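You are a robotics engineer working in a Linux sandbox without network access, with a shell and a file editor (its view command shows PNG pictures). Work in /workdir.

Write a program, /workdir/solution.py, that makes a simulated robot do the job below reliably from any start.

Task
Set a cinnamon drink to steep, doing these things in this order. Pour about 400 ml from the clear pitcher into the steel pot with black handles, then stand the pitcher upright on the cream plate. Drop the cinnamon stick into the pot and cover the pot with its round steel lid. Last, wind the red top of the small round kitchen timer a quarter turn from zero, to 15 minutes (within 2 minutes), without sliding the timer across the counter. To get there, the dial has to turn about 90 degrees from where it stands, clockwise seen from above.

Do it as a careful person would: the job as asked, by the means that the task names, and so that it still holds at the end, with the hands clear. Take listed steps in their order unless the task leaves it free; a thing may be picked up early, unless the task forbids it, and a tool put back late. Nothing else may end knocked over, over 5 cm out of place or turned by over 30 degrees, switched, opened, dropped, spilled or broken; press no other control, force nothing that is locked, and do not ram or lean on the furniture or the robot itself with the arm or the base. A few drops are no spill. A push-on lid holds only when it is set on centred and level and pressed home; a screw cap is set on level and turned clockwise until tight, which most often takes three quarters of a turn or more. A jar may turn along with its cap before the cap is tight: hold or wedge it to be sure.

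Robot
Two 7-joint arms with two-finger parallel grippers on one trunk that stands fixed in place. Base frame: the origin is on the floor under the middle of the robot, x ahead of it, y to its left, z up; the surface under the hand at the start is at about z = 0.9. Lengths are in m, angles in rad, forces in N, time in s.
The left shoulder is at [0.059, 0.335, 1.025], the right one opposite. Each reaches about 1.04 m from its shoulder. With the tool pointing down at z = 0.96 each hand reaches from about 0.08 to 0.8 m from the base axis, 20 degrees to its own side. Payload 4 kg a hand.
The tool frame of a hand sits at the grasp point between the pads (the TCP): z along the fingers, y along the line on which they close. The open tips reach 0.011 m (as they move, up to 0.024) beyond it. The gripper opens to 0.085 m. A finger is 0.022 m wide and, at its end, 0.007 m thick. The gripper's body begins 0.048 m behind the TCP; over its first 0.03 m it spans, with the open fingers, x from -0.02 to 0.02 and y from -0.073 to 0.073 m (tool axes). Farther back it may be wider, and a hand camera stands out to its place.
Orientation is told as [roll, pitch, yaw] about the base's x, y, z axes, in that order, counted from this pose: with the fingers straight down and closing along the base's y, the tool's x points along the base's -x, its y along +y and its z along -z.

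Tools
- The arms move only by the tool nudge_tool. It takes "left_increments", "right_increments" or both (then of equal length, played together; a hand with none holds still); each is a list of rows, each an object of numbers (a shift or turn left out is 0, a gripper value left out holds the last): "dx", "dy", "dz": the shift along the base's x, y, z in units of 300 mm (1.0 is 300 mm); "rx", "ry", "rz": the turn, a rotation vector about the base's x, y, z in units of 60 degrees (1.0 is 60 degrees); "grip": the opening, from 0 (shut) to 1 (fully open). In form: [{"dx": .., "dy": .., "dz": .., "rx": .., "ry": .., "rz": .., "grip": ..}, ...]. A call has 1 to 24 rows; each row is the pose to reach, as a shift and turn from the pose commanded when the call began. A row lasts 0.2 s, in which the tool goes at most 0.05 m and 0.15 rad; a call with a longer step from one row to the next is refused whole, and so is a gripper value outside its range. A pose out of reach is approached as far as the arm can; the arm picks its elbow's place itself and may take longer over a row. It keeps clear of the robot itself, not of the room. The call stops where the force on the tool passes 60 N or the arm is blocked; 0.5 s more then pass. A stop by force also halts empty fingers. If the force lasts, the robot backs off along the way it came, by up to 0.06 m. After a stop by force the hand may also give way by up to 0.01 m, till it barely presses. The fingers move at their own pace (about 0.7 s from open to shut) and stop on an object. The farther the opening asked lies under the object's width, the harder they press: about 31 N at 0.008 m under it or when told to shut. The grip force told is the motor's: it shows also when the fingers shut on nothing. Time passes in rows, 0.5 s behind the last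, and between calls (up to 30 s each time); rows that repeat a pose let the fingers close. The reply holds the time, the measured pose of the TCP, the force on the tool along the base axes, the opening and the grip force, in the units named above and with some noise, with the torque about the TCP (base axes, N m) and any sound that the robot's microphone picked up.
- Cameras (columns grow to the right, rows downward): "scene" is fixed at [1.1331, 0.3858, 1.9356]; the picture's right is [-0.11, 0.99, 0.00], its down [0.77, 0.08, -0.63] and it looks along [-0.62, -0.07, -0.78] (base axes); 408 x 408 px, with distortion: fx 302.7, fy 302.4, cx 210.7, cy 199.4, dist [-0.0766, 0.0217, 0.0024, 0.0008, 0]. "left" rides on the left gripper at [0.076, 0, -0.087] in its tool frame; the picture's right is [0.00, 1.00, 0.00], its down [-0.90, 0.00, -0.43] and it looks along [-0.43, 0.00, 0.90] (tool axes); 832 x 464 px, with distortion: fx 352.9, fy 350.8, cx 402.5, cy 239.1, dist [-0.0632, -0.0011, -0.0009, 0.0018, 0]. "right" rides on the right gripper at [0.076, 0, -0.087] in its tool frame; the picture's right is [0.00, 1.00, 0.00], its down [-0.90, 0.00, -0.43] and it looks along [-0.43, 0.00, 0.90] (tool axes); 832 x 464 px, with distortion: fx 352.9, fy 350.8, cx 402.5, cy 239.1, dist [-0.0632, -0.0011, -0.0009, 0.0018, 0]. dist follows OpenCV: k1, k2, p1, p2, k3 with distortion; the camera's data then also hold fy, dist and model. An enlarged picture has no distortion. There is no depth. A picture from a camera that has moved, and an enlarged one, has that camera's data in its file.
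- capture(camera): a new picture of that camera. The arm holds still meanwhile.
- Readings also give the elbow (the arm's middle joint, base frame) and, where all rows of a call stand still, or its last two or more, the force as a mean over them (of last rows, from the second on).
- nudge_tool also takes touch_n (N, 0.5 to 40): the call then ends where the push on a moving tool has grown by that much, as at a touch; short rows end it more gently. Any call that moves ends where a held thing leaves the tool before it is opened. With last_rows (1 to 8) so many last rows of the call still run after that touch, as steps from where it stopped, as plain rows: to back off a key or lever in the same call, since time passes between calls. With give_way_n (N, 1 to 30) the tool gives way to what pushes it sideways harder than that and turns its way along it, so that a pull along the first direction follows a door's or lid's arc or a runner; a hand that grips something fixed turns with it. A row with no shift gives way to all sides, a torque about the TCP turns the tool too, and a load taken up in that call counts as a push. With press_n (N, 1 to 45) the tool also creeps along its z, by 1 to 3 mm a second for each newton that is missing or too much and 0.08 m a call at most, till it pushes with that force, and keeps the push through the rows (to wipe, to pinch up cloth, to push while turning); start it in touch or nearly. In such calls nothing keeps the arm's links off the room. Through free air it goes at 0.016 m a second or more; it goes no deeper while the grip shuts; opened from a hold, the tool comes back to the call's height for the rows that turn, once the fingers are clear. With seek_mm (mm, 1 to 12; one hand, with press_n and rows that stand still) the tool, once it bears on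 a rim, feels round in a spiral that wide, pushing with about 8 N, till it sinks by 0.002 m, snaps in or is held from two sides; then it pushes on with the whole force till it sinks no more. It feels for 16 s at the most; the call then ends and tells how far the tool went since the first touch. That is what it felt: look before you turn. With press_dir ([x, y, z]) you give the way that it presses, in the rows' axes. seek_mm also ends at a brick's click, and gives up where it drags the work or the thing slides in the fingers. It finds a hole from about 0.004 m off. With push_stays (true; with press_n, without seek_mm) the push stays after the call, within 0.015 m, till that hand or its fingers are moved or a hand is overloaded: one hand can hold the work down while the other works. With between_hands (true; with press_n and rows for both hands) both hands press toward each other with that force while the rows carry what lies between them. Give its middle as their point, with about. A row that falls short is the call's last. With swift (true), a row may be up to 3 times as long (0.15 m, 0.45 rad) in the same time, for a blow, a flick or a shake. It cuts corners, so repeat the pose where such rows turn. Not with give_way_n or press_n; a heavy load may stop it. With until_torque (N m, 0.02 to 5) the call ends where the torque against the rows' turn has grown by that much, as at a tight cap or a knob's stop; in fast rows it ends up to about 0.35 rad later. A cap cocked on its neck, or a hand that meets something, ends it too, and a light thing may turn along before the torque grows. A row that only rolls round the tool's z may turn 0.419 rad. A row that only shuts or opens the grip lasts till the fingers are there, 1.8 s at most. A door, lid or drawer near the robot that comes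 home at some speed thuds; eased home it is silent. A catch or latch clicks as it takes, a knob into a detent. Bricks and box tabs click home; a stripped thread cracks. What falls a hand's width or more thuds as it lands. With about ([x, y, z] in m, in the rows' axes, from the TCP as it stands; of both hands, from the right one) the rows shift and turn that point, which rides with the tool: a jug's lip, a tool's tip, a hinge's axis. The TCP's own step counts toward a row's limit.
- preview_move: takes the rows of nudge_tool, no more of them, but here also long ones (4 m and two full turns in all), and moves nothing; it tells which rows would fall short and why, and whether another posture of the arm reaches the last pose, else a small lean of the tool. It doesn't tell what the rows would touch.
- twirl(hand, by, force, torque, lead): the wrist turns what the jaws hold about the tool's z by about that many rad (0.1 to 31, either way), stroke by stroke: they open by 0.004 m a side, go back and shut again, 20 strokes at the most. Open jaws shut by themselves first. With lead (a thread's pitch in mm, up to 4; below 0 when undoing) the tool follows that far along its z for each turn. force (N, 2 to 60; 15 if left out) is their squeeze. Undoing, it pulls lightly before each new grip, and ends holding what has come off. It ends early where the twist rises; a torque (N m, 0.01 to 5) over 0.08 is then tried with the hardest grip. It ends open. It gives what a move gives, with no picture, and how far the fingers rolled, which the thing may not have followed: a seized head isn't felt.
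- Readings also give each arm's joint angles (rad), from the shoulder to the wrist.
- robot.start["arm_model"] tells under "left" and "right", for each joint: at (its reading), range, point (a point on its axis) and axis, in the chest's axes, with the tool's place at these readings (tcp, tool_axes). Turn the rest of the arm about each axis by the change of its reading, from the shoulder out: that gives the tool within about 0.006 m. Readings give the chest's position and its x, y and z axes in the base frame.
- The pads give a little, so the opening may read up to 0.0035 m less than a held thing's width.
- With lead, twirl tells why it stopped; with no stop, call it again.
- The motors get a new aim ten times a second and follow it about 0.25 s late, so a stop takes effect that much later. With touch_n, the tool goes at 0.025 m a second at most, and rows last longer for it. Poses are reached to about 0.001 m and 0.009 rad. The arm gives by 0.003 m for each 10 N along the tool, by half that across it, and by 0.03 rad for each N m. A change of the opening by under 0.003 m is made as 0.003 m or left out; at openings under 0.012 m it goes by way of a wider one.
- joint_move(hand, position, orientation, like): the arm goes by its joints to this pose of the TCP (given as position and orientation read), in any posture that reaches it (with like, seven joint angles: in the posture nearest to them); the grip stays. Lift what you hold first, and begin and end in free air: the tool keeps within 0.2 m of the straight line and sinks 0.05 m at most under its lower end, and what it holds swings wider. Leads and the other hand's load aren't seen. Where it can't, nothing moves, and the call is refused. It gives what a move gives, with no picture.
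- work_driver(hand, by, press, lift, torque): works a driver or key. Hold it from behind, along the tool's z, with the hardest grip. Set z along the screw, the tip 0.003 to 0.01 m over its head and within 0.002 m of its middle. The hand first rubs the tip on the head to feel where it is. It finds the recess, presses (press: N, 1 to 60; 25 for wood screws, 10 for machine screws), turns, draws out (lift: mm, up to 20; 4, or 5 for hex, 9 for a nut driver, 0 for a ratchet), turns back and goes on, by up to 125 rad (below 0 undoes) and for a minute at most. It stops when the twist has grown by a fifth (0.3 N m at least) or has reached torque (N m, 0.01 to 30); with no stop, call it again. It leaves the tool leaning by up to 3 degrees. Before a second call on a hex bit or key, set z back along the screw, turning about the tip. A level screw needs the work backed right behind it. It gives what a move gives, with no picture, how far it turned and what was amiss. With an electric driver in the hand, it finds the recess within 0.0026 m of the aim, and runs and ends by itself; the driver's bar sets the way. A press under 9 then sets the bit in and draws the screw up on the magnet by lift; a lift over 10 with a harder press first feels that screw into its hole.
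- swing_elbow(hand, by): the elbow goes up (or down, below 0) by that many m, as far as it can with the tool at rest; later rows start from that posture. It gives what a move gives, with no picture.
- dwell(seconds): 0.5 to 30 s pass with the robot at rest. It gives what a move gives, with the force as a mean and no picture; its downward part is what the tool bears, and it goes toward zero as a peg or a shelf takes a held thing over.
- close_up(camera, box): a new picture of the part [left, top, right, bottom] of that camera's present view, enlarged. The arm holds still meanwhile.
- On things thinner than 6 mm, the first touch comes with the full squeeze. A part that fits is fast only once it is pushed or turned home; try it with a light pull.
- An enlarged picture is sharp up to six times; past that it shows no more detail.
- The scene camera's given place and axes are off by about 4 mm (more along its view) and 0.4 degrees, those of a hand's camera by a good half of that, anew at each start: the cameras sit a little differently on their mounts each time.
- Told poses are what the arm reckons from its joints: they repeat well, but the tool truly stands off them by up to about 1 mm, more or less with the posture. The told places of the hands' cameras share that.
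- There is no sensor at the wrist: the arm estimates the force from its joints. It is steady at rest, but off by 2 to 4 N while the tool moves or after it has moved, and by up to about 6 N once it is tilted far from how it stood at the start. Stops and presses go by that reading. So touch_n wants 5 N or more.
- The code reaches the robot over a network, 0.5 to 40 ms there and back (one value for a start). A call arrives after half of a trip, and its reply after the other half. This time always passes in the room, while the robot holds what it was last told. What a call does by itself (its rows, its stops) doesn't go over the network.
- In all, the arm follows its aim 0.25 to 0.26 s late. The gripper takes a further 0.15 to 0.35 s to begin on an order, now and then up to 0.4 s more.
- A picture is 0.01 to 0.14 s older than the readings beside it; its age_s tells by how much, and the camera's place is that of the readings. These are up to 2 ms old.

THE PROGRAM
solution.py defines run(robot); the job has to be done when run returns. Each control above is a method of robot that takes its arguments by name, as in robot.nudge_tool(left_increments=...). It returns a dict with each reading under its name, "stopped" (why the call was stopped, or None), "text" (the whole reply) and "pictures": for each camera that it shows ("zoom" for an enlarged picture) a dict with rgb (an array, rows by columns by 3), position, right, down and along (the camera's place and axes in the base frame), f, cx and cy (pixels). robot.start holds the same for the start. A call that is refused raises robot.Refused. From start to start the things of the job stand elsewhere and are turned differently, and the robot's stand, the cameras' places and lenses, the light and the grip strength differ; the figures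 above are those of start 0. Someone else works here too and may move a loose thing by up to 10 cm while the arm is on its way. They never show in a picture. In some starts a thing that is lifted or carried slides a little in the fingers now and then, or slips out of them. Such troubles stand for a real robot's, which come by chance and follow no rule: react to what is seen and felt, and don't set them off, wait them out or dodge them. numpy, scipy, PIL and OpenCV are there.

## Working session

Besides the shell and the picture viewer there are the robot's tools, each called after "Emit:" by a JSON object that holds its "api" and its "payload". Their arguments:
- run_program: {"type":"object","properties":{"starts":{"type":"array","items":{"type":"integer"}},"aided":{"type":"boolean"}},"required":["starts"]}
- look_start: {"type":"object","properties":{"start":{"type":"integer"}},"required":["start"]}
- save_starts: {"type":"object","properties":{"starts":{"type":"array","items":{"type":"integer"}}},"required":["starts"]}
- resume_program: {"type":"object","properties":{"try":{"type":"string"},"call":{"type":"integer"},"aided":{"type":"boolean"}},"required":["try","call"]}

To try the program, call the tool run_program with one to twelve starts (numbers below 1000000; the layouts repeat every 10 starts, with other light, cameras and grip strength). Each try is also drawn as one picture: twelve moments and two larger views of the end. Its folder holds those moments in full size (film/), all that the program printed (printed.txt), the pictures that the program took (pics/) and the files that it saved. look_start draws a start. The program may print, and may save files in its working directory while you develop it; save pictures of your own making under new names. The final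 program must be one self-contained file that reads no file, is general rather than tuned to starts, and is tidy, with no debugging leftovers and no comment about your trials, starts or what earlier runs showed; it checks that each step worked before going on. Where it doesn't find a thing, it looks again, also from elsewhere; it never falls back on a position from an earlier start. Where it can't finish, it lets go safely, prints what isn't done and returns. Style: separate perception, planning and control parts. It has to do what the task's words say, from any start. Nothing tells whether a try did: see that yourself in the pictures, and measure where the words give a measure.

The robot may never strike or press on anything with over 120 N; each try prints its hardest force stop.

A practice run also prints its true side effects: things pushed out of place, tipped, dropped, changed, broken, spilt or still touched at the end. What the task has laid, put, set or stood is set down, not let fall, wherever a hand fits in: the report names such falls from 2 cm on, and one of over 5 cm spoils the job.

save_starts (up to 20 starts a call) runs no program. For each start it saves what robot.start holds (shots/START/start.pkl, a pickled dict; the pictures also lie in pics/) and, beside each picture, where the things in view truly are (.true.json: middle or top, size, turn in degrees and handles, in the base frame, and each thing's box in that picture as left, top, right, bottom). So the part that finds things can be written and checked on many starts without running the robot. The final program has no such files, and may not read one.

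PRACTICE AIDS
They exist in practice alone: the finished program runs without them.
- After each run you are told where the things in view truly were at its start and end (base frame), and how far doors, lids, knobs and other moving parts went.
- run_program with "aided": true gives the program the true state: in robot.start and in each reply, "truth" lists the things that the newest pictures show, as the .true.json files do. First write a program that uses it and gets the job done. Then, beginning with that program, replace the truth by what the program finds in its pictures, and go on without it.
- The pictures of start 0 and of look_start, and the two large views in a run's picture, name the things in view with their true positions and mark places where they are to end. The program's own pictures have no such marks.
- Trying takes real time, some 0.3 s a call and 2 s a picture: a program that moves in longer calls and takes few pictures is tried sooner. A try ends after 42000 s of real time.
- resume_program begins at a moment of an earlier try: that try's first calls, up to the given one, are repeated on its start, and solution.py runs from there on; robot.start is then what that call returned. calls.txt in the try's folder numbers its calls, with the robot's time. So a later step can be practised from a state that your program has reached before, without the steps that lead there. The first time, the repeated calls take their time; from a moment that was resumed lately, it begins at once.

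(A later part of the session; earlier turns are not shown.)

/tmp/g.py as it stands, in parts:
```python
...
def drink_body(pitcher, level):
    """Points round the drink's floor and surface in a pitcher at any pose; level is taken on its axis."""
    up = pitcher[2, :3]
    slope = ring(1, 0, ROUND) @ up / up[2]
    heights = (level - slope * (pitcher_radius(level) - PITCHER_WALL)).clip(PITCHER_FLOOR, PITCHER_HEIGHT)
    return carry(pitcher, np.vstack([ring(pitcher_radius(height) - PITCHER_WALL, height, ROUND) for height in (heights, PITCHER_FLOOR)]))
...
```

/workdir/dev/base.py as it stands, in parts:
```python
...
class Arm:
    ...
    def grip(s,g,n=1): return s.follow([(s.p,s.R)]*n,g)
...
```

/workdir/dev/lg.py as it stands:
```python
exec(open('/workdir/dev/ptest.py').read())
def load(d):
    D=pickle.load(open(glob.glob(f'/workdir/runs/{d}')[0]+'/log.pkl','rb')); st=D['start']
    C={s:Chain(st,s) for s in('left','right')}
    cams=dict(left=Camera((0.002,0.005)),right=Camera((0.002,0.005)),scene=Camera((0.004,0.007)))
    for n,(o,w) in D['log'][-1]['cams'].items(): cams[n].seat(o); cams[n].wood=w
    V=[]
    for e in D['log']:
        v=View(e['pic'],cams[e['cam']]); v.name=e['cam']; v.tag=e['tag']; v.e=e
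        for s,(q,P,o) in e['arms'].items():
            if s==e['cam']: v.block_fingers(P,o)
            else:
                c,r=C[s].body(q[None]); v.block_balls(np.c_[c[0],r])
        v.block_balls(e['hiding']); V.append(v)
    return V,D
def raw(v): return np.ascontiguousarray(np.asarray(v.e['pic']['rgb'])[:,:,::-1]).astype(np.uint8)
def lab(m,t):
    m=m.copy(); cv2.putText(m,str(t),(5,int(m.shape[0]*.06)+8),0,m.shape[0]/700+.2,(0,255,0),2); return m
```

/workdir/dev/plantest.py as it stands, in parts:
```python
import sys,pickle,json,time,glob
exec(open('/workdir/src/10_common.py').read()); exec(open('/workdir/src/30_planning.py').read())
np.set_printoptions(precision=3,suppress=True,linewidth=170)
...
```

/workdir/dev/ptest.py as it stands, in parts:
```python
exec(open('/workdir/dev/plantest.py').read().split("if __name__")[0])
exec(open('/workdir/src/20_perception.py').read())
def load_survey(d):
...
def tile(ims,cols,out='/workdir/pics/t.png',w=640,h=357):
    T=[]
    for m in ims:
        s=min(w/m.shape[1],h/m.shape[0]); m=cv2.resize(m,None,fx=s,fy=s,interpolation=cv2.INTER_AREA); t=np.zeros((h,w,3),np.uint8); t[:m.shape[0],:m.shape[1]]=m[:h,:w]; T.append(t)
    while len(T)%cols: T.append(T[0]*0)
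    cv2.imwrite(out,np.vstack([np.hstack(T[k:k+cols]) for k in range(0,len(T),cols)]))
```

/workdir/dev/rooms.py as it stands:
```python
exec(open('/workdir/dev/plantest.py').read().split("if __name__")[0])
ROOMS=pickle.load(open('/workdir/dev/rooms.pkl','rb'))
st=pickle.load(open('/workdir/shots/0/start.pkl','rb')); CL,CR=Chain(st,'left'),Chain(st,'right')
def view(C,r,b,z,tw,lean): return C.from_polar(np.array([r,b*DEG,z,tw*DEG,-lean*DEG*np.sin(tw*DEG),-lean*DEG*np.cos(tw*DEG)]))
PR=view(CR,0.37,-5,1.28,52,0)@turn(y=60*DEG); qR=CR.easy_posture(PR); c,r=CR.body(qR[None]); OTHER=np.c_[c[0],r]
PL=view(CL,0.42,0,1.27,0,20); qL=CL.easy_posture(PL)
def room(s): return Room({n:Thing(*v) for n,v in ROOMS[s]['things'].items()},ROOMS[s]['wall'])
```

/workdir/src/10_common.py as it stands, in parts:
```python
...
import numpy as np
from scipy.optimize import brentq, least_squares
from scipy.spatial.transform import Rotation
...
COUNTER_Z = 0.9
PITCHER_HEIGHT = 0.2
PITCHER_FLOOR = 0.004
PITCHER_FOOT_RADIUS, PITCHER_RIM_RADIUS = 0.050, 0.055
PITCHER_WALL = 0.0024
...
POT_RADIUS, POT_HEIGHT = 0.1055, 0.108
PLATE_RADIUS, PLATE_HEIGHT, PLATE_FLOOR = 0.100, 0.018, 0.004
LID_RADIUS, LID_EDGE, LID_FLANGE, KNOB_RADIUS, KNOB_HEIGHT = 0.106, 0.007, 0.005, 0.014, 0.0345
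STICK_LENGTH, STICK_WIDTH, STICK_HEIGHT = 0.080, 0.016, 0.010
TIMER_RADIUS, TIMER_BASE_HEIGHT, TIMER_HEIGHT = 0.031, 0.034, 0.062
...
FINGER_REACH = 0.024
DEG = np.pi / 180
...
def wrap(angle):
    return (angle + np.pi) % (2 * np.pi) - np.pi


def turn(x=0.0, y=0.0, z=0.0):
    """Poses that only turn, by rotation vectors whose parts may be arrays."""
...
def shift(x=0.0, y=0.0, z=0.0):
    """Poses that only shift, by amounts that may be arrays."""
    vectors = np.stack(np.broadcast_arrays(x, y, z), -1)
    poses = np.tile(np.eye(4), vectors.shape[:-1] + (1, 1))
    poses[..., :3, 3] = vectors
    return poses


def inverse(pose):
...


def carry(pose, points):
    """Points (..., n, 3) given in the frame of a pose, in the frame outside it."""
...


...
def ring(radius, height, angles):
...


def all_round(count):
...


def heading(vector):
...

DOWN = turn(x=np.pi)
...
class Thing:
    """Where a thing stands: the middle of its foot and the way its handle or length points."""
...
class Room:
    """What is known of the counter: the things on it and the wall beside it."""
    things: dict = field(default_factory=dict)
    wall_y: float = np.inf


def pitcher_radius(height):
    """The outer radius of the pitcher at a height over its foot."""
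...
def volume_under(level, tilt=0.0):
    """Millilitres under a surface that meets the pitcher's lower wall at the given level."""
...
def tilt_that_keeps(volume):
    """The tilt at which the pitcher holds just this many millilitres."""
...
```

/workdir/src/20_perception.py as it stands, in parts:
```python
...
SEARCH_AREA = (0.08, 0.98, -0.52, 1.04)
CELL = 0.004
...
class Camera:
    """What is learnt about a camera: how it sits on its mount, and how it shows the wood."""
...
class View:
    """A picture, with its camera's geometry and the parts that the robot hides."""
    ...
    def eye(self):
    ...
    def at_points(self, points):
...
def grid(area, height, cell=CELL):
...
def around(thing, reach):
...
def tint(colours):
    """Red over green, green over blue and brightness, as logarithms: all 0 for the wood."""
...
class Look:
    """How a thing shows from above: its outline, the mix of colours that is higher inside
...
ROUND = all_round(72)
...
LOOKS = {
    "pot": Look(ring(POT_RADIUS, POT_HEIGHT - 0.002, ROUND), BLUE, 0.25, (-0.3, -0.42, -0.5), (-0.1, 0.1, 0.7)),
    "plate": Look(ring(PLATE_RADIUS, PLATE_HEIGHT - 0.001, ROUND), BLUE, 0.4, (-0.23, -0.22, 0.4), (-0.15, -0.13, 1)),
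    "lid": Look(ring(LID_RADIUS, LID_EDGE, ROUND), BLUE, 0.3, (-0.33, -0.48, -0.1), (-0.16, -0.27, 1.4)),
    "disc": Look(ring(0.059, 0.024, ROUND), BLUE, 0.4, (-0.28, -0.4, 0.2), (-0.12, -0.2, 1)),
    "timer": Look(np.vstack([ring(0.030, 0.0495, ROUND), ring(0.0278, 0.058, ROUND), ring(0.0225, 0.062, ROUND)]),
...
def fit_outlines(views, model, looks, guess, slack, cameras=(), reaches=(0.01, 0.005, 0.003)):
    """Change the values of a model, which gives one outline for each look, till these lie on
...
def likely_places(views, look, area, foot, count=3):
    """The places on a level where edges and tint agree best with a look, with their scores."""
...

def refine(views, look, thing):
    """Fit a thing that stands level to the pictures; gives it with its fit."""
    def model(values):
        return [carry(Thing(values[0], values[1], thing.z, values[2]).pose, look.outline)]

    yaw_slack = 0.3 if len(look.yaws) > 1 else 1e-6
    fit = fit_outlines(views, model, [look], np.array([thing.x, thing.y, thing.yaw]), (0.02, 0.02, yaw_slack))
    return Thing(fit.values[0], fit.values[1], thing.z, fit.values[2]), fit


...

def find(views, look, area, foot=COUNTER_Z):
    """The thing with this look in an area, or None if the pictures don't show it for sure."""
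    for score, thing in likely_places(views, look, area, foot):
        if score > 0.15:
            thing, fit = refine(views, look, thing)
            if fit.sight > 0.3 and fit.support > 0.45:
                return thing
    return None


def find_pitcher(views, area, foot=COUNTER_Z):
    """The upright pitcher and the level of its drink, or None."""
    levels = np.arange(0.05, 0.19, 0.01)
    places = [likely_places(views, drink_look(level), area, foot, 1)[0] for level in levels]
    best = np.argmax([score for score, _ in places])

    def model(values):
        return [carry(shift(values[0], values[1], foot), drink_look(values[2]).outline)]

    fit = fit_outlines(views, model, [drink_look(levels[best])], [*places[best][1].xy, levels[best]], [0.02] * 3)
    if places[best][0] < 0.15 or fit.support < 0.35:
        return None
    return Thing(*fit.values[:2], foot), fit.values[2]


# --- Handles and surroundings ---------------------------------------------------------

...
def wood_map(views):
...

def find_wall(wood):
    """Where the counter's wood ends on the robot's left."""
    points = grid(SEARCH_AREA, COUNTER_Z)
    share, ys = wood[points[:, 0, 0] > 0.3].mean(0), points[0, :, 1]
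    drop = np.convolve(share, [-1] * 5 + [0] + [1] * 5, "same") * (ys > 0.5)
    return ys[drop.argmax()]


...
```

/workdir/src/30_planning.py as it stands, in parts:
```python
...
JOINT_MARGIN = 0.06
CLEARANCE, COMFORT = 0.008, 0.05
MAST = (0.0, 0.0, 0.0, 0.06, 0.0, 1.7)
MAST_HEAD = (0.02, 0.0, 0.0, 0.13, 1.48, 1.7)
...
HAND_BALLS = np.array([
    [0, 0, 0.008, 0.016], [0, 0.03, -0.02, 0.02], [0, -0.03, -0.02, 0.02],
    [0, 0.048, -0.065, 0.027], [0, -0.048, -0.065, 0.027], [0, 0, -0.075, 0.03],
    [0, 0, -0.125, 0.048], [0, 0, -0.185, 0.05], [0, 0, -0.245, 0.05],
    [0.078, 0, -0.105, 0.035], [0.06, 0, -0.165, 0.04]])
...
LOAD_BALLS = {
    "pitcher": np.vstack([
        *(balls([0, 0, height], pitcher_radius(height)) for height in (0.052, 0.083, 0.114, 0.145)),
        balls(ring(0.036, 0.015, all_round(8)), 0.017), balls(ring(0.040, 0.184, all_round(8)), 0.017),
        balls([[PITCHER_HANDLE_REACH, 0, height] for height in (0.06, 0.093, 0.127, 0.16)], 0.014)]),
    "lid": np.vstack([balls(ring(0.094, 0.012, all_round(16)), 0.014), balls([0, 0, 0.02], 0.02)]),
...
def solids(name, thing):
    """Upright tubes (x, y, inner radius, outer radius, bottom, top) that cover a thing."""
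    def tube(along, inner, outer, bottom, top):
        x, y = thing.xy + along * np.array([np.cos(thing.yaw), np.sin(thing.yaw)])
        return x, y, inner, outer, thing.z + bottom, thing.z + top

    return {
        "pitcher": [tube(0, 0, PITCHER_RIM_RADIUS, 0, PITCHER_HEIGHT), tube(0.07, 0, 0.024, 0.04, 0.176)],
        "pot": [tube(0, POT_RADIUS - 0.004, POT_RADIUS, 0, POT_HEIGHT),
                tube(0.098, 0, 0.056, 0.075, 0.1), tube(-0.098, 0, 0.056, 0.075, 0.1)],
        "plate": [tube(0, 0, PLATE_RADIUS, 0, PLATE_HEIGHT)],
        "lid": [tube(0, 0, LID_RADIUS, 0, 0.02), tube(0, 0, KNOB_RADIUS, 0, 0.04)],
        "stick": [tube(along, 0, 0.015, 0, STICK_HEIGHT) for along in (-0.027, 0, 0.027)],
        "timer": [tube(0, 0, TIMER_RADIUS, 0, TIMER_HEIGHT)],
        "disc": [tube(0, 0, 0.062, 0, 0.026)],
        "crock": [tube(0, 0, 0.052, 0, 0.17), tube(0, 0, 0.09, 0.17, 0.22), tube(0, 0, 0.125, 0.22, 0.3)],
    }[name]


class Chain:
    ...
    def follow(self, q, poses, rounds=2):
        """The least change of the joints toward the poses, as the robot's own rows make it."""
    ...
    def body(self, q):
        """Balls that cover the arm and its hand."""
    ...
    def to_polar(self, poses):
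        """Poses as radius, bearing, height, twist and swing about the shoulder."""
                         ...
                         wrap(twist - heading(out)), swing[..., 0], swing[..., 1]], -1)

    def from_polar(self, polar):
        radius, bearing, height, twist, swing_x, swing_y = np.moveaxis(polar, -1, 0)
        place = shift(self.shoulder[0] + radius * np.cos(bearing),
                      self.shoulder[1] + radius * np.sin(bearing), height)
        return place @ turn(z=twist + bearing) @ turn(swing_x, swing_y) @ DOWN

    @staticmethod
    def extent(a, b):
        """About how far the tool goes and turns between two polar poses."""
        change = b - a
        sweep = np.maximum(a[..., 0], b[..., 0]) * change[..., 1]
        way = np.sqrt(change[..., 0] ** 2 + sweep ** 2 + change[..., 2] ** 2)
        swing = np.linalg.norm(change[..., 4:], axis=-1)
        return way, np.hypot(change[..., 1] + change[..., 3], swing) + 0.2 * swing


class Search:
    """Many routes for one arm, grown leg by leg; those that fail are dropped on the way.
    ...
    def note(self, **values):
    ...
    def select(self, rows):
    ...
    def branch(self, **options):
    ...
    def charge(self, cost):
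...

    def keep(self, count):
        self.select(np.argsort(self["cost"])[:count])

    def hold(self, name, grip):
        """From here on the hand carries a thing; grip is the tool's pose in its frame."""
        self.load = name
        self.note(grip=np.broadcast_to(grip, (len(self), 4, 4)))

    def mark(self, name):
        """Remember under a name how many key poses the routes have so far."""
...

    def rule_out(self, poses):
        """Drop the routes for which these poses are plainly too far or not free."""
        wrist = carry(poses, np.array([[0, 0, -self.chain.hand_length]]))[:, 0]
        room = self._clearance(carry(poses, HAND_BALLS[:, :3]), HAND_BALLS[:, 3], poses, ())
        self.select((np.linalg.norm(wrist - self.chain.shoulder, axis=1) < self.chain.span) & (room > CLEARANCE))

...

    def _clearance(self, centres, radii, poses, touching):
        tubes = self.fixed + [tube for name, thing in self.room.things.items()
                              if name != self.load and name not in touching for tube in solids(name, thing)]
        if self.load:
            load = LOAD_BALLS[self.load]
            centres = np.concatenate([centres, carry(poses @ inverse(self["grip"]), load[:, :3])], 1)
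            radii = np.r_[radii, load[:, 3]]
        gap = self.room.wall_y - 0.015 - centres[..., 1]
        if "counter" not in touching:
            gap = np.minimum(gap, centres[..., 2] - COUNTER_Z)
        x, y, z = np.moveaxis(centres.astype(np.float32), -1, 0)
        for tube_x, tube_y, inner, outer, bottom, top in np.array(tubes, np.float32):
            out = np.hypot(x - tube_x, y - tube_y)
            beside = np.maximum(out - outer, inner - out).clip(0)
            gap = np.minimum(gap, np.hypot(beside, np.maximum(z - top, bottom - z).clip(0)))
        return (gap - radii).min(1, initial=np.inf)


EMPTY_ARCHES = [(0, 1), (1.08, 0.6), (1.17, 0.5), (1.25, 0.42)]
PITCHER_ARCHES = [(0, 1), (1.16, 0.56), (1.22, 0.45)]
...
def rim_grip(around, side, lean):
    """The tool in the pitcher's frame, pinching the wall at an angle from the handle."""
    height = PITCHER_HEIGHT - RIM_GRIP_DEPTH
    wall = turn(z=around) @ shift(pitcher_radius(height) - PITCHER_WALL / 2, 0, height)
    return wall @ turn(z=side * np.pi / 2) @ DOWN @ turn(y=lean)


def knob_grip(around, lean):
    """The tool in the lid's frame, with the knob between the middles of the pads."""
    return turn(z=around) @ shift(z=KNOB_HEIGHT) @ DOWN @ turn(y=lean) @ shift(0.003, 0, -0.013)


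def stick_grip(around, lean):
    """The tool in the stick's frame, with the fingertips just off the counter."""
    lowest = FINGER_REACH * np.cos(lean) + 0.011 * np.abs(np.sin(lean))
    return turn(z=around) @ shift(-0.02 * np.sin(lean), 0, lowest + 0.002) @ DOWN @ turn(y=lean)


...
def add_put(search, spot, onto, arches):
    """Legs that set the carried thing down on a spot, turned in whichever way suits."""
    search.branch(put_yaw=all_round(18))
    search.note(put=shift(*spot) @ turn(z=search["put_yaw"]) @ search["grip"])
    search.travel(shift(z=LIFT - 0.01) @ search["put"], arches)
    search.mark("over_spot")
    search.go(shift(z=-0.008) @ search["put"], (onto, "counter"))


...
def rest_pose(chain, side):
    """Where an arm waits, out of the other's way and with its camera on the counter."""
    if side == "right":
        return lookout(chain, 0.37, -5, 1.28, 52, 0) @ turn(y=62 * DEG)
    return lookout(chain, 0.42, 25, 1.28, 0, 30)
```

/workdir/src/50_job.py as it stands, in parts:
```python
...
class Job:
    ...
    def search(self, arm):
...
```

View /tmp/a.png

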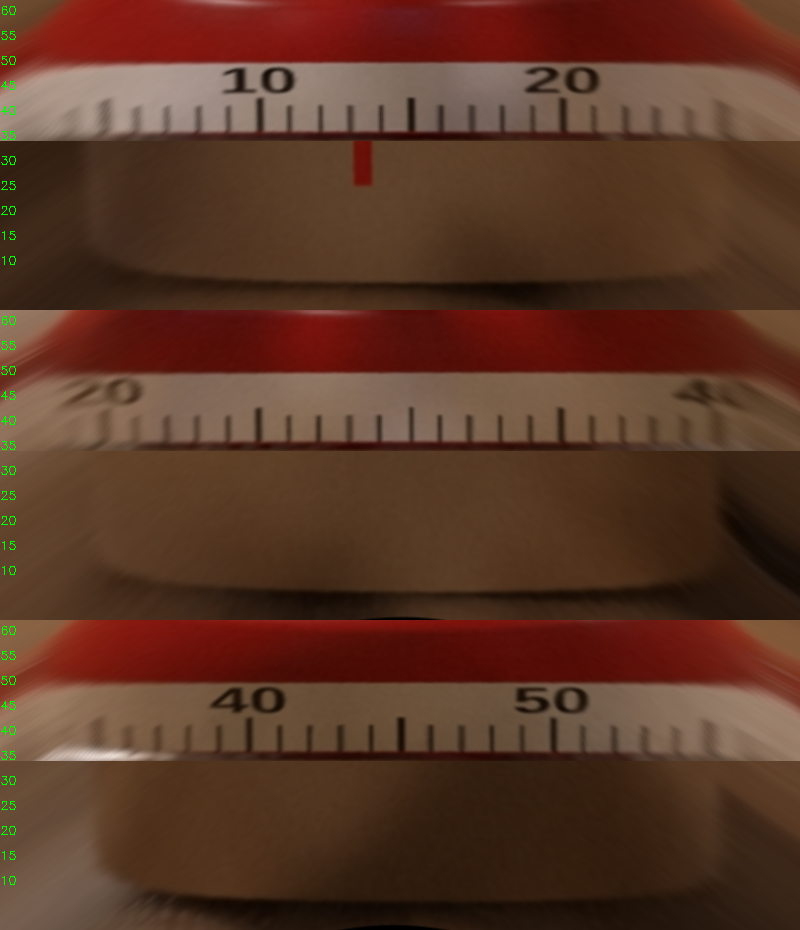

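```bash
cd /workdir; cp -r src /tmp/src_backup; python3 - <<'E'
s=open('src/20_perception.py').read()
a=s.index('def find(views'); b=s.index('def find_pitcher')
s=s[:a]+'''def find(views, look, area, foot=COUNTER_Z):
    """The thing with this look in an area, or None if the pictures don't show it for sure."""
    for score, thing in likely_places(views, look, area, foot):
        if score < 0.15:
            break
        for _ in range(2):
            thing, fit = refine(views, look, thing)
        if fit.sight > 0.3 and fit.support > 0.45:
            return thing
    return None


def track(views, look, thing):
    """A thing where it was last seen or a short way from there, or None."""
    again, fit = refine(views, look, thing)
    if fit.sight > 0.3 and fit.support > 0.55:
        return again
    return find(views, look, around(thing, 0.15 + np.abs(look.outline[:, :2]).max()), thing.z)


'''+s[b:]
s=s.replace('''def refine(views, look, thing):
    """Fit a thing that stands level to the pictures; gives it with its fit."""
    def model(values):
        return [carry(Thing(values[0], values[1], thing.z, values[2]).pose, look.outline)]

    yaw_slack = 0.3 if len(look.yaws) > 1 else 1e-6
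    fit = fit_outlines(views, model, [look], np.array([thing.x, thing.y, thing.yaw]), (0.02, 0.02, yaw_slack))
''','''def refine(views, look, thing):
    """Fit a thing that stands level to the pictures; gives it with its fit."""
    def model(values):
        return [carry(Thing(values[0], values[1], thing.z, values[2]).pose, look.outline)]

    yaw_slack = 0.3 if len(look.yaws) > 1 else 1e-6
    fit = fit_outlines(views, model, [look], [thing.x, thing.y, thing.yaw], (0.02, 0.02, yaw_slack))
''')
a=s.index('# --- Handles and surroundings')
s=s[:a]+'''def drink_body(pitcher, level):
    """Points round the drink's surface and floor in a pitcher at a pose that may lean."""
    up = pitcher[2, :3]
    surface = level - ring(pitcher_radius(level) - PITCHER_WALL, 0, ROUND) @ up / up[2]
    return carry(pitcher, np.vstack([ring(pitcher_radius(height) - PITCHER_WALL, height, ROUND)
                                     for height in (surface.clip(PITCHER_FLOOR), PITCHER_FLOOR)]))


def fit_held_pitcher(views, tool, grip, levels):
    """How the pitcher hangs in the hand and the level of its drink, from side views, or None."""
    def pitcher(values):
        return tool @ shift(*values[:3]) @ turn(*values[3:5]) @ inverse(grip)

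    look = Look(ring(0, 0, ROUND), (0, 1, -0.75), 0.12, (), ())
    fits = [fit_outlines(views, lambda values: [drink_body(pitcher(values), values[5])], [look],
                         [0, 0, 0, 0, 0, level], [0.004, 0.004, 0.02, 0.06, 0.06, 0.04],
                         reaches=(0.02, 0.008, 0.004, 0.003)) for level in levels]
    fit = max(fits, key=lambda fit: fit.support)
    if fit.sight < 0.7 or fit.support < 0.4:
        return None
    return inverse(pitcher(fit.values)) @ tool, fit.values[5]


def stick_in_pot(views, pot):
    """Whether something of the stick's colour and size lies on the pot's floor."""
    points = grid(around(pot, POT_RADIUS), pot.z + 0.014, 0.002)
    inside = np.linalg.norm(points[..., :2] - pot.xy, axis=-1) < POT_RADIUS - 0.008
    for view in views:
        colours, seen = view.at_points(points)
        at_rim = view.eye + (points - view.eye) * (view.eye[2] - pot.z - POT_HEIGHT) / (view.eye[2] - points[..., 2:])
        seen &= inside & (np.linalg.norm(at_rim[..., :2] - pot.xy, axis=-1) < POT_RADIUS - 0.006)
        if (seen & (tint(colours)[..., 0] > 0.1)).sum() * 0.002 ** 2 > 0.1 * STICK_LENGTH * STICK_WIDTH:
            return True
    return False


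# --- The timer's scale ----------------------------------------------------------------

def timer_band(view, timer, radius, heights, reach):
    """Bearings on the camera's side of the timer, and the colours and sight on a band there."""
    bearings = heading(view.eye[:2] - timer.xy) + np.arange(-reach, reach, 0.5 * DEG)
    points = ring(radius, np.linspace(*heights, 8)[:, None], bearings) + (timer.x, timer.y, timer.z)
    return bearings, *view.at_points(points)


def find_pointer(view, timer):
    """The bearing of the red pointer on the timer's base, or None if this view doesn't show it."""
    bearings, colours, seen = timer_band(view, timer, TIMER_RADIUS, (0.026, 0.031), 66 * DEG)
    redness = np.convolve((seen * tint(colours)[..., 0]).mean(0), np.ones(5) / 5, "same")
    streak = (redness - median_filter(redness, 41) - 0.25).clip(0)
    near = np.abs(np.arange(len(streak)) - streak.argmax()) < 10
    return float(np.average(bearings, weights=near * streak)) if streak.any() else None


def read_dial(view, timer, pointer, expected):
    """How far the dial stands from zero: numerals lie every 60 degrees, so the reading
    nearest to the expected one is given. None if no numeral shows."""
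    bearings, colours, seen = timer_band(view, timer, TIMER_RADIUS - 0.001, (0.044, 0.048), 50 * DEG)
    light = colours[..., 1]
    white = maximum_filter1d(np.median(light, axis=0), 51)
    ink = (seen * (light < 0.6 * white)).mean(0)
    phase = (ink * np.exp(6j * bearings)).sum()
    if abs(phase) < 3:
        return None
    return expected + wrap(6 * (pointer - expected) - np.angle(phase)) / 6


'''+s[a:]
s=s.replace('''def find_wall(wood):''','''def free_spots(wood, room, radius):
    """Places on the counter with bare wood, or only things that are known, all round them."""
    points = grid(SEARCH_AREA, COUNTER_Z)
    counter = cv2.GaussianBlur(wood, (0, 0), 1.5) > 0.45
    for name, reach in (("pitcher", 0.1), ("lid", LID_RADIUS + 0.01), ("stick", 0.02)):
        counter |= np.linalg.norm(points[..., :2] - room.things[name].xy, axis=-1) < reach
    clear = cv2.distanceTransform(np.pad(counter, 1).astype(np.uint8), cv2.DIST_L2, 5)[1:-1, 1:-1] * CELL
    return points[::8, ::8][clear[::8, ::8] > radius]


def find_wall(wood):''')
open('src/20_perception.py','w').write(s)
s=open('src/10_common.py').read()
s=s.replace("from scipy.optimize","from scipy.ndimage import maximum_filter1d, median_filter\nfrom scipy.optimize")
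open('src/10_common.py','w').write(s)
E
cat > /tmp/f.py <<'E'
exec(open('/workdir/dev/lg.py').read())
for n in ('040','044','047'):
    c=json.load(open(f'runs/011_start9/pics/{n}_zoom.json')); c['rgb']=cv2.imread(f'runs/011_start9/pics/{n}_zoom.png')[:,:,::-1]
    cam=Camera((.002,.005)); cam.wood=np.array([135,92,58.]); v=View(c,cam)
    th,f=refine([v],LOOKS['timer'],Thing(.35,.016)); p=find_pointer(v,th); print(p and p/DEG)
    if p: print(read_dial(v,th,p,90*DEG)/DEG)
ims=[]
for s in (1,2,4,5,8,9):
    V,cams,T=load_survey(f'runs/014_start{s}'); w=wood_map(V); R=Room(T)
    m=cv2.cvtColor((w*255).astype(np.uint8),cv2.COLOR_GRAY2BGR); m=cv2.resize(m,None,fx=2,fy=2)
    for p in free_spots(w,R,0.08): cv2.circle(m,(int((p[1]+.52)/.002),int((p[0]-.08)/.002)),3,(0,0,255),-1)
    ims.append(m)
tile(ims,3,'/tmp/a.png',600,350)
E
python3 /tmp/f.py
```

```text
-99.28442376273719
80.09339866198341
None
None
```

View /tmp/a.png

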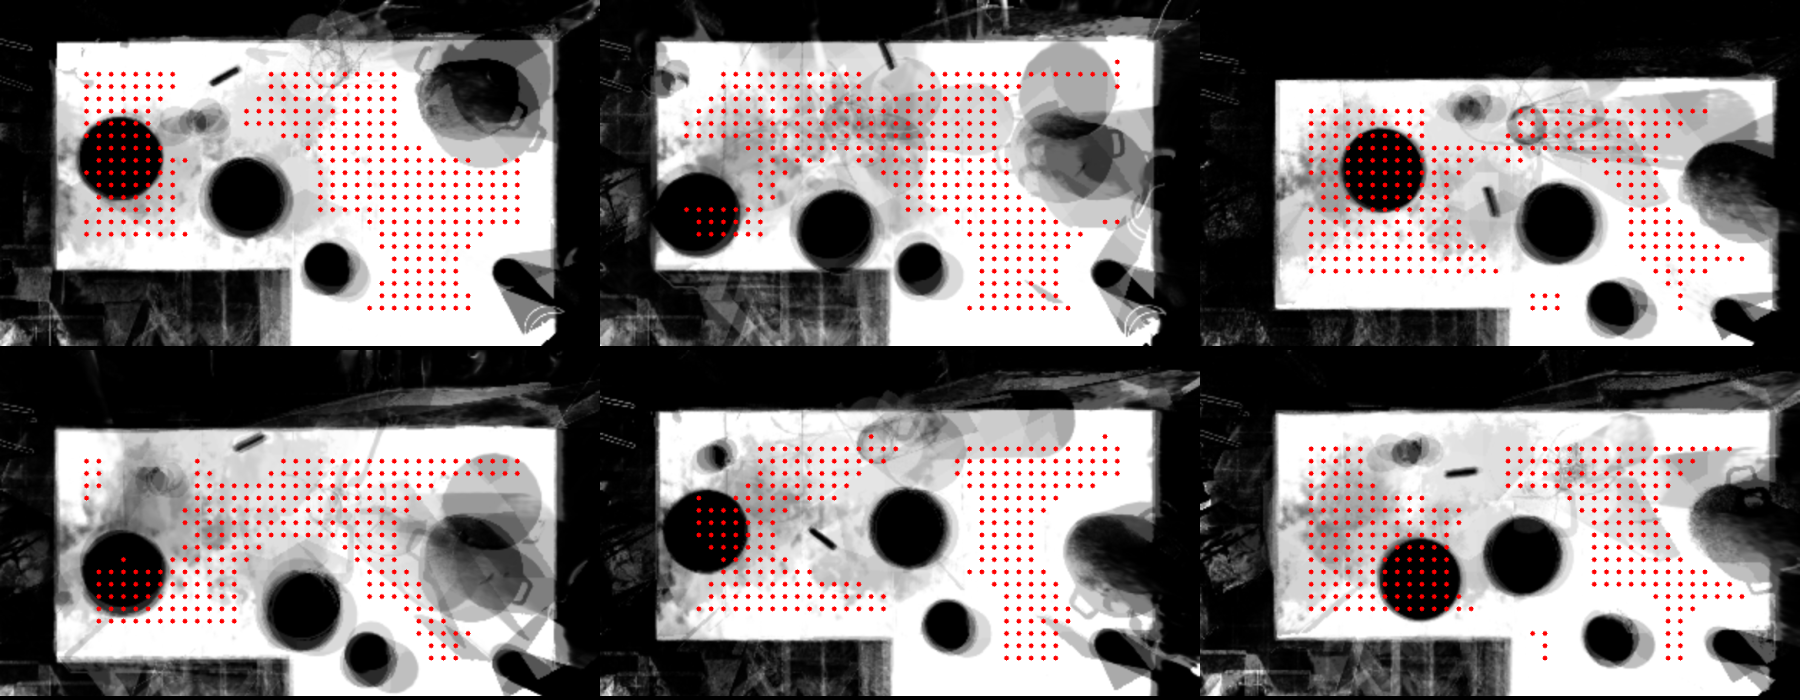

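```bash
cd /workdir; python3 - <<'E'
s=open('src/30_planning.py').read()
# solids
a=s.index('    def tube(along'); b=s.index('        "plate": [tube')
s=s[:a]+'''    def tube(along, inner, outer, bottom, top, across=0.0):
        x, y, _ = carry(thing.pose, np.array([[along, across, 0]]))[0]
        return x, y, inner, outer, thing.z + bottom, thing.z + top

    return {
        "pitcher": [tube(0, 0, PITCHER_RIM_RADIUS, 0, PITCHER_HEIGHT), tube(0.07, 0, 0.024, 0.04, 0.176)],
        "pot": [tube(0, POT_RADIUS - 0.004, POT_RADIUS, 0, POT_HEIGHT)] + [
            tube(along, 0, 0.024, 0.075, 0.1, across) for along in (-0.123, 0.123) for across in (-0.018, 0.018)],
'''+s[b:]
# search
a=s.index('    def keep(self, count)'); b=s.index('    def hold(')
s=s[:a]+s[b:]
a=s.index('    def rule_out('); b=s.index('    def _clearance')
s=s[:a]+'''    def rule_out(self, poses, touching=()):
        """Drop the routes for which these poses are plainly too far or not free."""
        wrist = carry(poses, np.array([[0, 0, -self.chain.hand_length]]))[:, 0]
        slack = self.chain.span - np.linalg.norm(wrist - self.chain.shoulder, axis=1)
        room = self._clearance(carry(poses, HAND_BALLS[:, :3]), HAND_BALLS[:, 3], poses, touching)
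        self.charge(0.5 * (1 - slack / 0.05).clip(0) + 0.3 * (1 - room / COMFORT).clip(0))
        self.select((slack > 0) & (room > CLEARANCE))

    def go(self, poses, touching=(), comfort=COMFORT):
        """One short leg to these poses; the things named in `touching` are no obstacles on it."""
        if len(self):
            self.note(goal=self.chain.to_polar(np.broadcast_to(poses, (len(self), 4, 4))))
            self.select(np.abs(self["goal"][:, 3] - self["keys"][:, -1, 3]) < np.pi)
            self._leg(self["goal"], touching, comfort)

    def travel(self, poses):
        """Legs to these poses, over the best of some arches."""
        if not len(self):
            return
        self.note(goal=self.chain.to_polar(np.broadcast_to(poses, (len(self), 4, 4))),
                  origin=self["keys"][:, -1], parent=np.arange(len(self)))
        self.branch(arch=ARCHES[self.load])
        for part in (0.15, 0.85):
            via = self["origin"] + part * (self["goal"] - self["origin"])
            via[:, 2] = np.maximum(via[:, 2], self["arch"][:, 0])
            via[:, 0] = np.minimum(via[:, 0], self["arch"][:, 1])
            self._leg(via)
        self._leg(self["goal"])
        self.select(np.argsort(self["cost"]))
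        self.select(np.unique(self["parent"], return_index=True)[1])

    def in_batches(self, add, size=48):
        """Let `add` go on with the cheapest routes, and with dearer ones only if those all fail."""
        self.select(np.argsort(self["cost"]))
        choice, load, count, first = self.choice, self.load, len(self), 0
        while first < count:
            self.choice, self.load = choice, load
            self.select(slice(first, first + size))
            add(self)
            if len(self):
                return
            first, size = first + size, 2 * size

    def best(self):
        """The values of the cheapest route, or None."""
        if len(self):
            row = self["cost"].argmin()
            return {name: values[row] for name, values in self.choice.items()}
        return None

    def _leg(self, goal, touching=(), comfort=COMFORT):
        if not len(self):
            return
        least = CLEARANCE
        if self["keys"].shape[1] == 1:
            tool = self.chain.from_polar(self["keys"][:, 0])
            least = min(least, self._clearance(*self.chain.body(self["q"]), tool, touching).min() - 0.002)
        self.note(keys=np.concatenate([self["keys"], goal[:, None]], 1), worry=np.zeros(len(self)))
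        way, angle = self.chain.extent(self["keys"][:, -2], goal)
        steps = int(max(way.max() / 0.035, angle.max() / 0.2)) + 1
        for part in np.arange(1, steps + 1) / steps:
            start, end = self["keys"][:, -2], self["keys"][:, -1]
            poses = self.chain.from_polar(start + part * (end - start))
            q, error = self.chain.follow(self["q"], poses, 3)
            room = self._clearance(*self.chain.body(q), poses, touching)
            margin = self.chain.margin(q)
            worry = (2 * (1 - room / comfort).clip(0) ** 2 + 3 * (1 - margin.min(1) / 0.4).clip(0) ** 2
                     + 2 * (1 - margin[:, 3] / 0.6).clip(0) ** 2 + (1 - np.abs(q[:, 5]) / 0.4).clip(0))
            self.charge(0.08 * np.linalg.norm(q - self["q"], axis=1))
            self.note(q=q, worry=np.maximum(self["worry"], worry))
            self.select((error < 2e-3) & (margin.min(1) > JOINT_MARGIN) & (room > least))
            if not len(self):
                return
        self.charge(0.5 * self["worry"])

'''+s[b:]
s=s.replace('''MAST = (''','''
# For each load, the arches over which it may go: the least height and the most radius of the tool.
ARCHES = {None: [(0, 1), (1.08, 0.6), (1.17, 0.5), (1.25, 0.42)],
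          "pitcher": [(0, 1), (1.16, 0.56), (1.22, 0.45)],
          "stick": [(0, 1), (1.0, 0.4), (1.07, 0.55), (1.07, 0.38), (1.18, 0.5)],
          "lid": [(0, 1), (1.04, 0.4), (1.09, 0.62), (1.09, 0.4), (1.19, 0.58), (1.24, 0.45)]}

MAST = (''',1)
s=s.replace('''    @staticmethod
    def extent''','''    def eased(self, poses, lean):
        """The poses turned about the TCP so that the hand leans back toward its shoulder."""
        bearing = heading(poses[..., :2, 3] - self.shoulder[:2])
        leaning = turn(lean * np.sin(bearing), -lean * np.cos(bearing)) @ poses
        leaning[..., :3, 3] = poses[..., :3, 3]
        return leaning

    @staticmethod
    def extent''')
s=s[:s.index('EMPTY_ARCHES = ')]
open('src/30_planning.py','w').write(s.rstrip()+'\n\n\n')
E
cat > src/35_routes.py <<'E'
# --- Grips, and the legs that take things up and set them down -------------------------

HOVER = {"pitcher": 0.065, "stick": 0.055, "lid": 0.055, "timer": 0.05}
LIFT = 0.04
RIM_GRIP_DEPTH = 0.027
DIAL_GRIP_HEIGHT = 0.058
DROP_HEIGHT = 0.026


def rim_grip(around, side, lean):
    """The tool in the pitcher's frame, pinching the wall at an angle from the handle."""
    height = PITCHER_HEIGHT - RIM_GRIP_DEPTH
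    wall = turn(z=around) @ shift(pitcher_radius(height) - PITCHER_WALL / 2, 0, height)
    return wall @ turn(z=side * np.pi / 2) @ DOWN @ turn(y=lean)


def knob_grip(around, lean):
    """The tool in the lid's frame, with the knob between the middles of the pads."""
    return turn(z=around) @ shift(z=KNOB_HEIGHT) @ DOWN @ turn(y=lean) @ shift(0.003, 0, -0.013)


def stick_grip(around, lean):
    """The tool in the stick's frame, with the fingertips just off the counter."""
    lowest = FINGER_REACH * np.cos(lean) + 0.011 * np.abs(np.sin(lean))
    return turn(z=around) @ shift(-0.02 * np.sin(lean), 0, lowest + 0.002) @ DOWN @ turn(y=lean)


def add_grips(search, name, leans):
    """Branch into the grips on a thing, with the hand leaning by the given degrees."""
    search.branch(lean=np.array(leans) * DEG)
    search.charge(np.abs(search["lean"]))
    if name == "pitcher":
        search.branch(around=np.array([-110, -85, -60, -40, 40, 60, 85, 110]) * DEG, side=(-1, 1))
        search.note(grip=rim_grip(search["around"], search["side"], search["lean"]))
    elif name == "lid":
        search.branch(around=all_round(18))
        search.note(grip=knob_grip(search["around"], search["lean"]))
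    else:
        search.branch(around=(0, np.pi))
        search.note(grip=stick_grip(search["around"], search["lean"]))


def add_approach(search, name):
    """Legs to the grip noted in the search, coming in along the fingers."""
    def hover():
        return search.room.things[name].pose @ search["grip"] @ shift(z=-HOVER[name])

    search.rule_out(hover())
    search.travel(hover())
    search.mark("over")
    search.go(search.room.things[name].pose @ search["grip"], (name, "counter"), 0.025)


def add_pick(search, name, leans):
    add_grips(search, name, leans)
    add_approach(search, name)
    search.hold(name, search["grip"])
    search.go(shift(z=LIFT) @ search.room.things[name].pose @ search["grip"], ("counter", "pot"), 0.025)
    search.select(np.argsort(search["cost"])[:10])


def withdrawn(chain, poses, name, ease):
    """Where the open hand goes after it has let go of a thing."""
    return chain.eased(poses @ shift(z=-HOVER[name]), 1.5 * ease)


def add_put(search, spots, onto):
    """Legs that set the load down on one of the spots, turned in whichever way suits."""
    name, chain = search.load, search.chain

    def over():
        return chain.eased(shift(z=LIFT - 0.008) @ search["put"], search["ease"])

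    def legs(search):
        search.travel(over())
        search.mark("over_spot")
        for height in (0.008, -0.008):
            search.go(shift(z=height) @ search["put"], (onto, "counter"), 0.025)
        search.load = None
        search.go(withdrawn(chain, search["put"], name, search["ease"]), (name, onto, "counter"), 0.025)

    if not len(search):
        return
    search.branch(spot=spots, put_yaw=all_round(18), ease=(0, 8 * DEG) if name == "pitcher" else (0,))
    search.charge(2 * search["ease"] + 0.2 * np.arange(len(spots)).repeat(
        len(search) // len(spots)).reshape(len(spots), -1).T.ravel() * 0)
    search.note(put=shift(*search["spot"].T) @ turn(z=search["put_yaw"]) @ search["grip"])
    search.rule_out(search["put"], (onto, "counter"))
    search.rule_out(over())
    search.charge(0.1 * np.abs(chain.to_polar(search["put"])[:, 3] - search["keys"][:, -1, 3]))
    search.in_batches(legs)


def seat(room, onto):
    """Where the pitcher's foot comes to lie on the plate, or the lid's on the pot."""
    thing = room.things[onto]
    return thing.x, thing.y, thing.z + (PLATE_FLOOR if onto == "plate" else POT_HEIGHT - LID_FLANGE)


def spare_spots(room, chain):
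    """Free places on the counter that lie well within an arm's reach."""
    reach = np.linalg.norm(room.spots[:, :2] - chain.shoulder[:2], axis=1)
    return room.spots[np.argsort(np.abs(reach - 0.43))[::2][:40]]


def add_drop(search):
    """Legs that bring the stick low into the pot, where it is let go."""
    pot, chain = search.room.things["pot"], search.chain

    def over():
        return shift(z=POT_HEIGHT) @ search["drop"]

    def legs(search):
        search.travel(over())
        search.mark("over_spot")
        search.go(search["drop"], comfort=0.03)

    if not len(search):
        return
    search.branch(twist=all_round(12), ease=np.array([0, 12, 24, 36]) * DEG, back=(0.0, 0.025))
    poses = shift(pot.x, pot.y) @ turn(z=search["twist"]) @ shift(-search["back"]) @ DOWN
    poses = chain.eased(poses, search["ease"])
    lowest = carry(poses @ inverse(search["grip"]), LOAD_BALLS["stick"][:, :3])[..., 2].min(1) - STICK_HEIGHT / 2
    search.note(drop=shift(z=pot.z + DROP_HEIGHT - lowest) @ poses)
    search.charge(search["ease"] + 0.1 * np.abs(chain.to_polar(poses)[:, 3] - search["keys"][:, -1, 3]))
    search.rule_out(search["drop"])
    search.rule_out(over())
    search.in_batches(legs)


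# --- Pouring ---------------------------------------------------------------------------

POT_CREST = np.vstack([ring(POT_RADIUS, POT_HEIGHT, all_round(48)),
                       *([[end * 0.143, across, 0.1] for across in (-0.03, 0, 0.03)] for end in (-1, 1))])
OVERHANG, POUR_GAP = 0.06, 0.009
WAIT_TILT, WAIT_RISE = 10 * DEG, 0.01
ROW_TIME = 0.2

# The flow over the lip in ml/s is this times the square of the drink's head in m.
WEIR = 1.05e6
# The held pitcher tilts this much farther than the hand that holds it.
SAG = 1.0 * DEG


def pour_tilts(volume, amount):
    """The pitcher's tilt, row by row, that pours an amount in one full stream and cuts it off:
    a thin trickle splashes more."""
    table = np.arange(20, 89) * DEG
    kept = [volume_under(PITCHER_HEIGHT, tilt) for tilt in table]
    brink = tilt_that_keeps(volume)

    def tilts(peak):
        wait = brink - WAIT_TILT
        return np.r_[wait + WAIT_TILT * np.array([0.1, 0.35, 0.65, 0.9]), np.linspace(brink, peak, 9)[1:],
                     [peak] * 4, peak + (wait - peak) * np.array([0.1, 0.3, 0.5, 0.68, 0.84, 0.95, 1])]

    def poured(peak):
        left, rows = volume, tilts(peak)
        for tilt in np.interp(np.arange(0, len(rows) - 1, 0.1), np.arange(len(rows)), rows):
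            surface = 0.95e6 * np.pi * PITCHER_FOOT_RADIUS ** 2 / np.cos(min(tilt, 63 * DEG))
            head = max(left - np.interp(tilt, table, kept), 0) / surface
            left -= WEIR * head ** 2 * 0.1 * ROW_TIME
        return volume - left

    peaks = np.arange(brink, 95 * DEG, 1.5 * DEG)
    return tilts(np.interp(amount, [poured(peak) for peak in peaks], peaks))


def pour_pose(pot, grip, way, aside, tilt):
    """The tool's pose with the pitcher tilted toward `way`, its lip as low over the pot as can be."""
    spot = shift(pot.x, pot.y) @ turn(z=way) @ shift(OVERHANG - np.sqrt(POT_RADIUS ** 2 - aside ** 2), aside)
    ahead, across, height = np.moveaxis(carry(inverse(spot) @ pot.pose, POT_CREST), -1, 0)
    sine, cosine = np.sin(tilt)[..., None], np.cos(tilt)[..., None]
    bulge = PITCHER_RIM_RADIUS - np.sqrt((PITCHER_RIM_RADIUS ** 2 - across ** 2).clip(0))
    over_pot = np.maximum(height + (POUR_GAP - bulge - ahead * cosine) / sine, pot.z + POT_HEIGHT + POUR_GAP)
    over_counter = COUNTER_Z + 2 * POUR_GAP + PITCHER_HEIGHT * cosine
    beneath = (ahead < 0) & (np.abs(across) < PITCHER_RIM_RADIUS)
    lip = shift(z=np.maximum(beneath * over_pot, over_counter).max(-1)) @ spot @ turn(y=tilt)
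    lip_side = heading(-grip[..., :2, 3])
    return lip @ shift(-PITCHER_RIM_RADIUS, 0, -PITCHER_HEIGHT) @ turn(z=-lip_side) @ grip


def pour_poses(pot, route, tilts):
    """The tool's poses for a pour; while nothing flows, the pitcher keeps farther off the pot."""
    rise = WAIT_RISE * (1 - (tilts - tilts[-1]) / WAIT_TILT).clip(0)
    return shift(z=rise) @ pour_pose(pot, route["grip"], route["way"], route["aside"], tilts)


def add_pour(search, tilts):
    """Legs that bring the pitcher to the pot by way of a gate and tilt it as far as need be."""
    def pose(tilt, rise=0.0):
        return shift(z=rise) @ pour_pose(search.room.things["pot"], search["grip"], search["way"],
                                         search["aside"], tilt)

    def legs(search):
        search.branch(entry=[(-0.09, 0, 0.01), (-0.03, 0.12, 0.0), (-0.03, -0.12, 0.0), (0.03, 0, 0.04)])
        facing = turn(z=search["way"])
        search.note(gate=facing @ shift(*search["entry"].T) @ inverse(facing) @ pose(first, WAIT_RISE))
        search.rule_out(search["gate"])
        search.travel(search["gate"])
        search.mark("at_gate")
        search.go(pose(first, WAIT_RISE), comfort=0.025)
        for tilt in np.linspace(first, last, 4)[1:]:
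            search.go(pose(tilt), ("pot", "counter"), 0.025)

    if not len(search):
        return
    first, last = tilts[-1], tilts.max() + 2 * DEG
    search.branch(way=all_round(72), aside=(-0.05, -0.03, 0.0, 0.03, 0.05))
    search.charge(500 * search["aside"] ** 2)
    search.rule_out(pose(first, WAIT_RISE), ("pot",))
    search.rule_out(pose(last), ("pot",))
    search.charge(30 * ((pose(last) @ inverse(search["grip"]))[:, 2, 3] - 1))
    search.charge(0.2 * np.abs(search.chain.to_polar(pose(first))[:, 3]))
    search.in_batches(legs, 100)


# --- The timer and the lookouts --------------------------------------------------------

def add_wind(search, angle):
    """Legs that take the dial from above and turn it clockwise by an angle."""
    search.branch(around=all_round(24))
    search.note(grip=turn(z=search["around"]) @ shift(z=DIAL_GRIP_HEIGHT) @ DOWN)
    add_approach(search, "timer")
    for rise in (0, HOVER["timer"]):
        turned = search.room.things["timer"].pose @ turn(z=-angle) @ search["grip"]
        search.go(shift(z=rise) @ turned, ("timer", "counter"), 0.025)


def add_dial_look(search, bearings, costs):
    """Legs to a pose from which the camera sees the timer's side at one of the bearings."""
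    timer = search.room.things["timer"]
    search.branch(bearing=bearings)
    search.charge(costs)
    search.travel(shift(timer.x, timer.y, timer.z) @ turn(z=search["bearing"]) @ shift(0.055, 0, 0.108) @ DOWN)


def lookout(chain, radius, bearing, height, twist, lean):
    """A tool pose over the counter, leaning back toward the shoulder; angles in degrees."""
    return chain.eased(chain.from_polar(np.array([radius, bearing * DEG, height, twist * DEG, 0, 0])), lean * DEG)


LOOKOUTS = {
    "right": [(0.45, 45, 1.27, 45, 15), (0.45, 25, 1.27, 0, 28), (0.45, 12, 1.27, -75, 12)],
    "left": [(0.45, 30, 1.28, 0, 40), (0.45, 27, 1.27, -70, 22), (0.42, -35, 1.27, 0, 25),
             (0.42, -10, 1.27, 75, 12)]}
MORE_LOOKOUTS = {
    "right": [(0.55, 50, 1.24, 0, 30), (0.33, 20, 1.22, 0, 5), (0.55, 5, 1.2, 30, 25)],
    "left": [(0.52, 45, 1.27, 0, 25), (0.3, -20, 1.27, 0, 5), (0.55, -15, 1.24, -20, 30)]}


def rest_pose(chain, side):
    """Where an arm waits, out of the other's way and with its camera on the counter."""
    if side == "right":
        return lookout(chain, 0.37, -5, 1.28, 52, 0) @ turn(y=62 * DEG)
    return lookout(chain, 0.42, 25, 1.28, 0, 30)


E
python3 - <<'E'
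s=open('/workdir/src/35_routes.py').read()
s=s.replace('''    search.charge(2 * search["ease"] + 0.2 * np.arange(len(spots)).repeat(
        len(search) // len(spots)).reshape(len(spots), -1).T.ravel() * 0)
''','''    search.charge(2 * search["ease"])
''')
open('/workdir/src/35_routes.py','w').write(s)
s=open('/workdir/src/10_common.py').read()
s=s.replace('''    """What is known of the counter: the things on it and the wall beside it."""
    things: dict = field(default_factory=dict)
    wall_y: float = np.inf
''','''    """What is known of the counter: the things on it, the wall beside it and places to stand things."""
    things: dict = field(default_factory=dict)
    wall_y: float = np.inf
    spots: np.ndarray = None
''')
open('/workdir/src/10_common.py','w').write(s)
s=open('/workdir/dev/plantest.py').read()
s=s.replace("exec(open('/workdir/src/30_planning.py').read())","exec(open('/workdir/src/30_planning.py').read()); exec(open('/workdir/src/35_routes.py').read())")
open('/workdir/dev/plantest.py','w').write(s)
E
cat > /tmp/f.py <<'E'
exec(open('/workdir/dev/rooms.py').read())
a=lookout(CL,0.45,27,1.27,-70,22); b=view(CL,0.45,27,1.27,-70,22); print(np.abs(a-b).max())
t=time.time(); T=pour_tilts(875,400); print(T/DEG,time.time()-t); print(pour_tilts(560,85)/DEG, pour_tilts(480,400)/DEG); T=T-SAG
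for s in [10,1,2,4,5,6,17,8,9]:
  for leans in ((0,),(-12,12)):
    R=room(s); t=time.time()
    S=Search(CL,qL,PL,R,OTHER); add_pick(S,'pitcher',leans); n=len(S); add_pour(S,T); b=S.best()
    print(s,leans,n,len(S),None if b is None else (round(float(b['cost']),2),round(b['around']/DEG),int(b['side']),round(b['way']/DEG),float(b['aside']),b['entry']),'%.1f'%(time.time()-t))
    if b: break
E
python3 /tmp/f.py
```

```text
5.551115123125783e-17
[48.398 50.898 53.898 56.398 59.473 61.547 63.621 65.695 67.769 69.843 71.917 73.991 73.991 73.991 73.991 73.991 71.332 66.013 60.695 55.908 51.653 48.728 47.398] 0.02982330322265625
[58.42  60.92  63.92  66.42  68.042 68.664 69.286 69.907 70.529 71.151 71.773 72.395 72.395 72.395 72.395 72.395 70.897 67.902 64.907 62.212 59.816 58.169 57.42 ] [60.686 63.186 66.186 68.686 72.686 75.686 78.686 81.686 84.686 87.686 90.686 93.686 93.686 93.686 93.686 93.686 90.286 83.486 76.686 70.566 65.126 61.386 59.686]
10 (0,) 10 56 (2.91, -110, 1, 150, 0.03, array([-0.03,  0.12,  0.  ])) 1.3
1 (0,) 10 125 (2.32, 40, 1, 165, 0.0, array([-0.09,  0.  ,  0.01])) 1.5
2 (0,) 10 88 (2.37, -110, 1, 135, 0.0, array([-0.09,  0.  ,  0.01])) 1.1
4 (0,) 10 36 (3.43, -110, 1, 160, 0.03, array([-0.03,  0.12,  0.  ])) 1.0
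5 (0,) 10 113 (2.56, -110, 1, 155, 0.0, array([-0.03,  0.12,  0.  ])) 1.1
6 (0,) 10 148 (2.27, 60, 1, 115, 0.0, array([-0.09,  0.  ,  0.01])) 1.4
17 (0,) 10 129 (2.28, -85, 1, 155, 0.0, array([-0.09,  0.  ,  0.01])) 1.3
8 (0,) 10 0 None 0.4
8 (-12, 12) 10 18 (4.03, 110, 1, 140, 0.05, array([-0.03,  0.12,  0.  ])) 0.8
9 (0,) 10 12 (4.05, -85, 1, 160, 0.05, array([-0.03,  0.12,  0.  ])) 0.7
```

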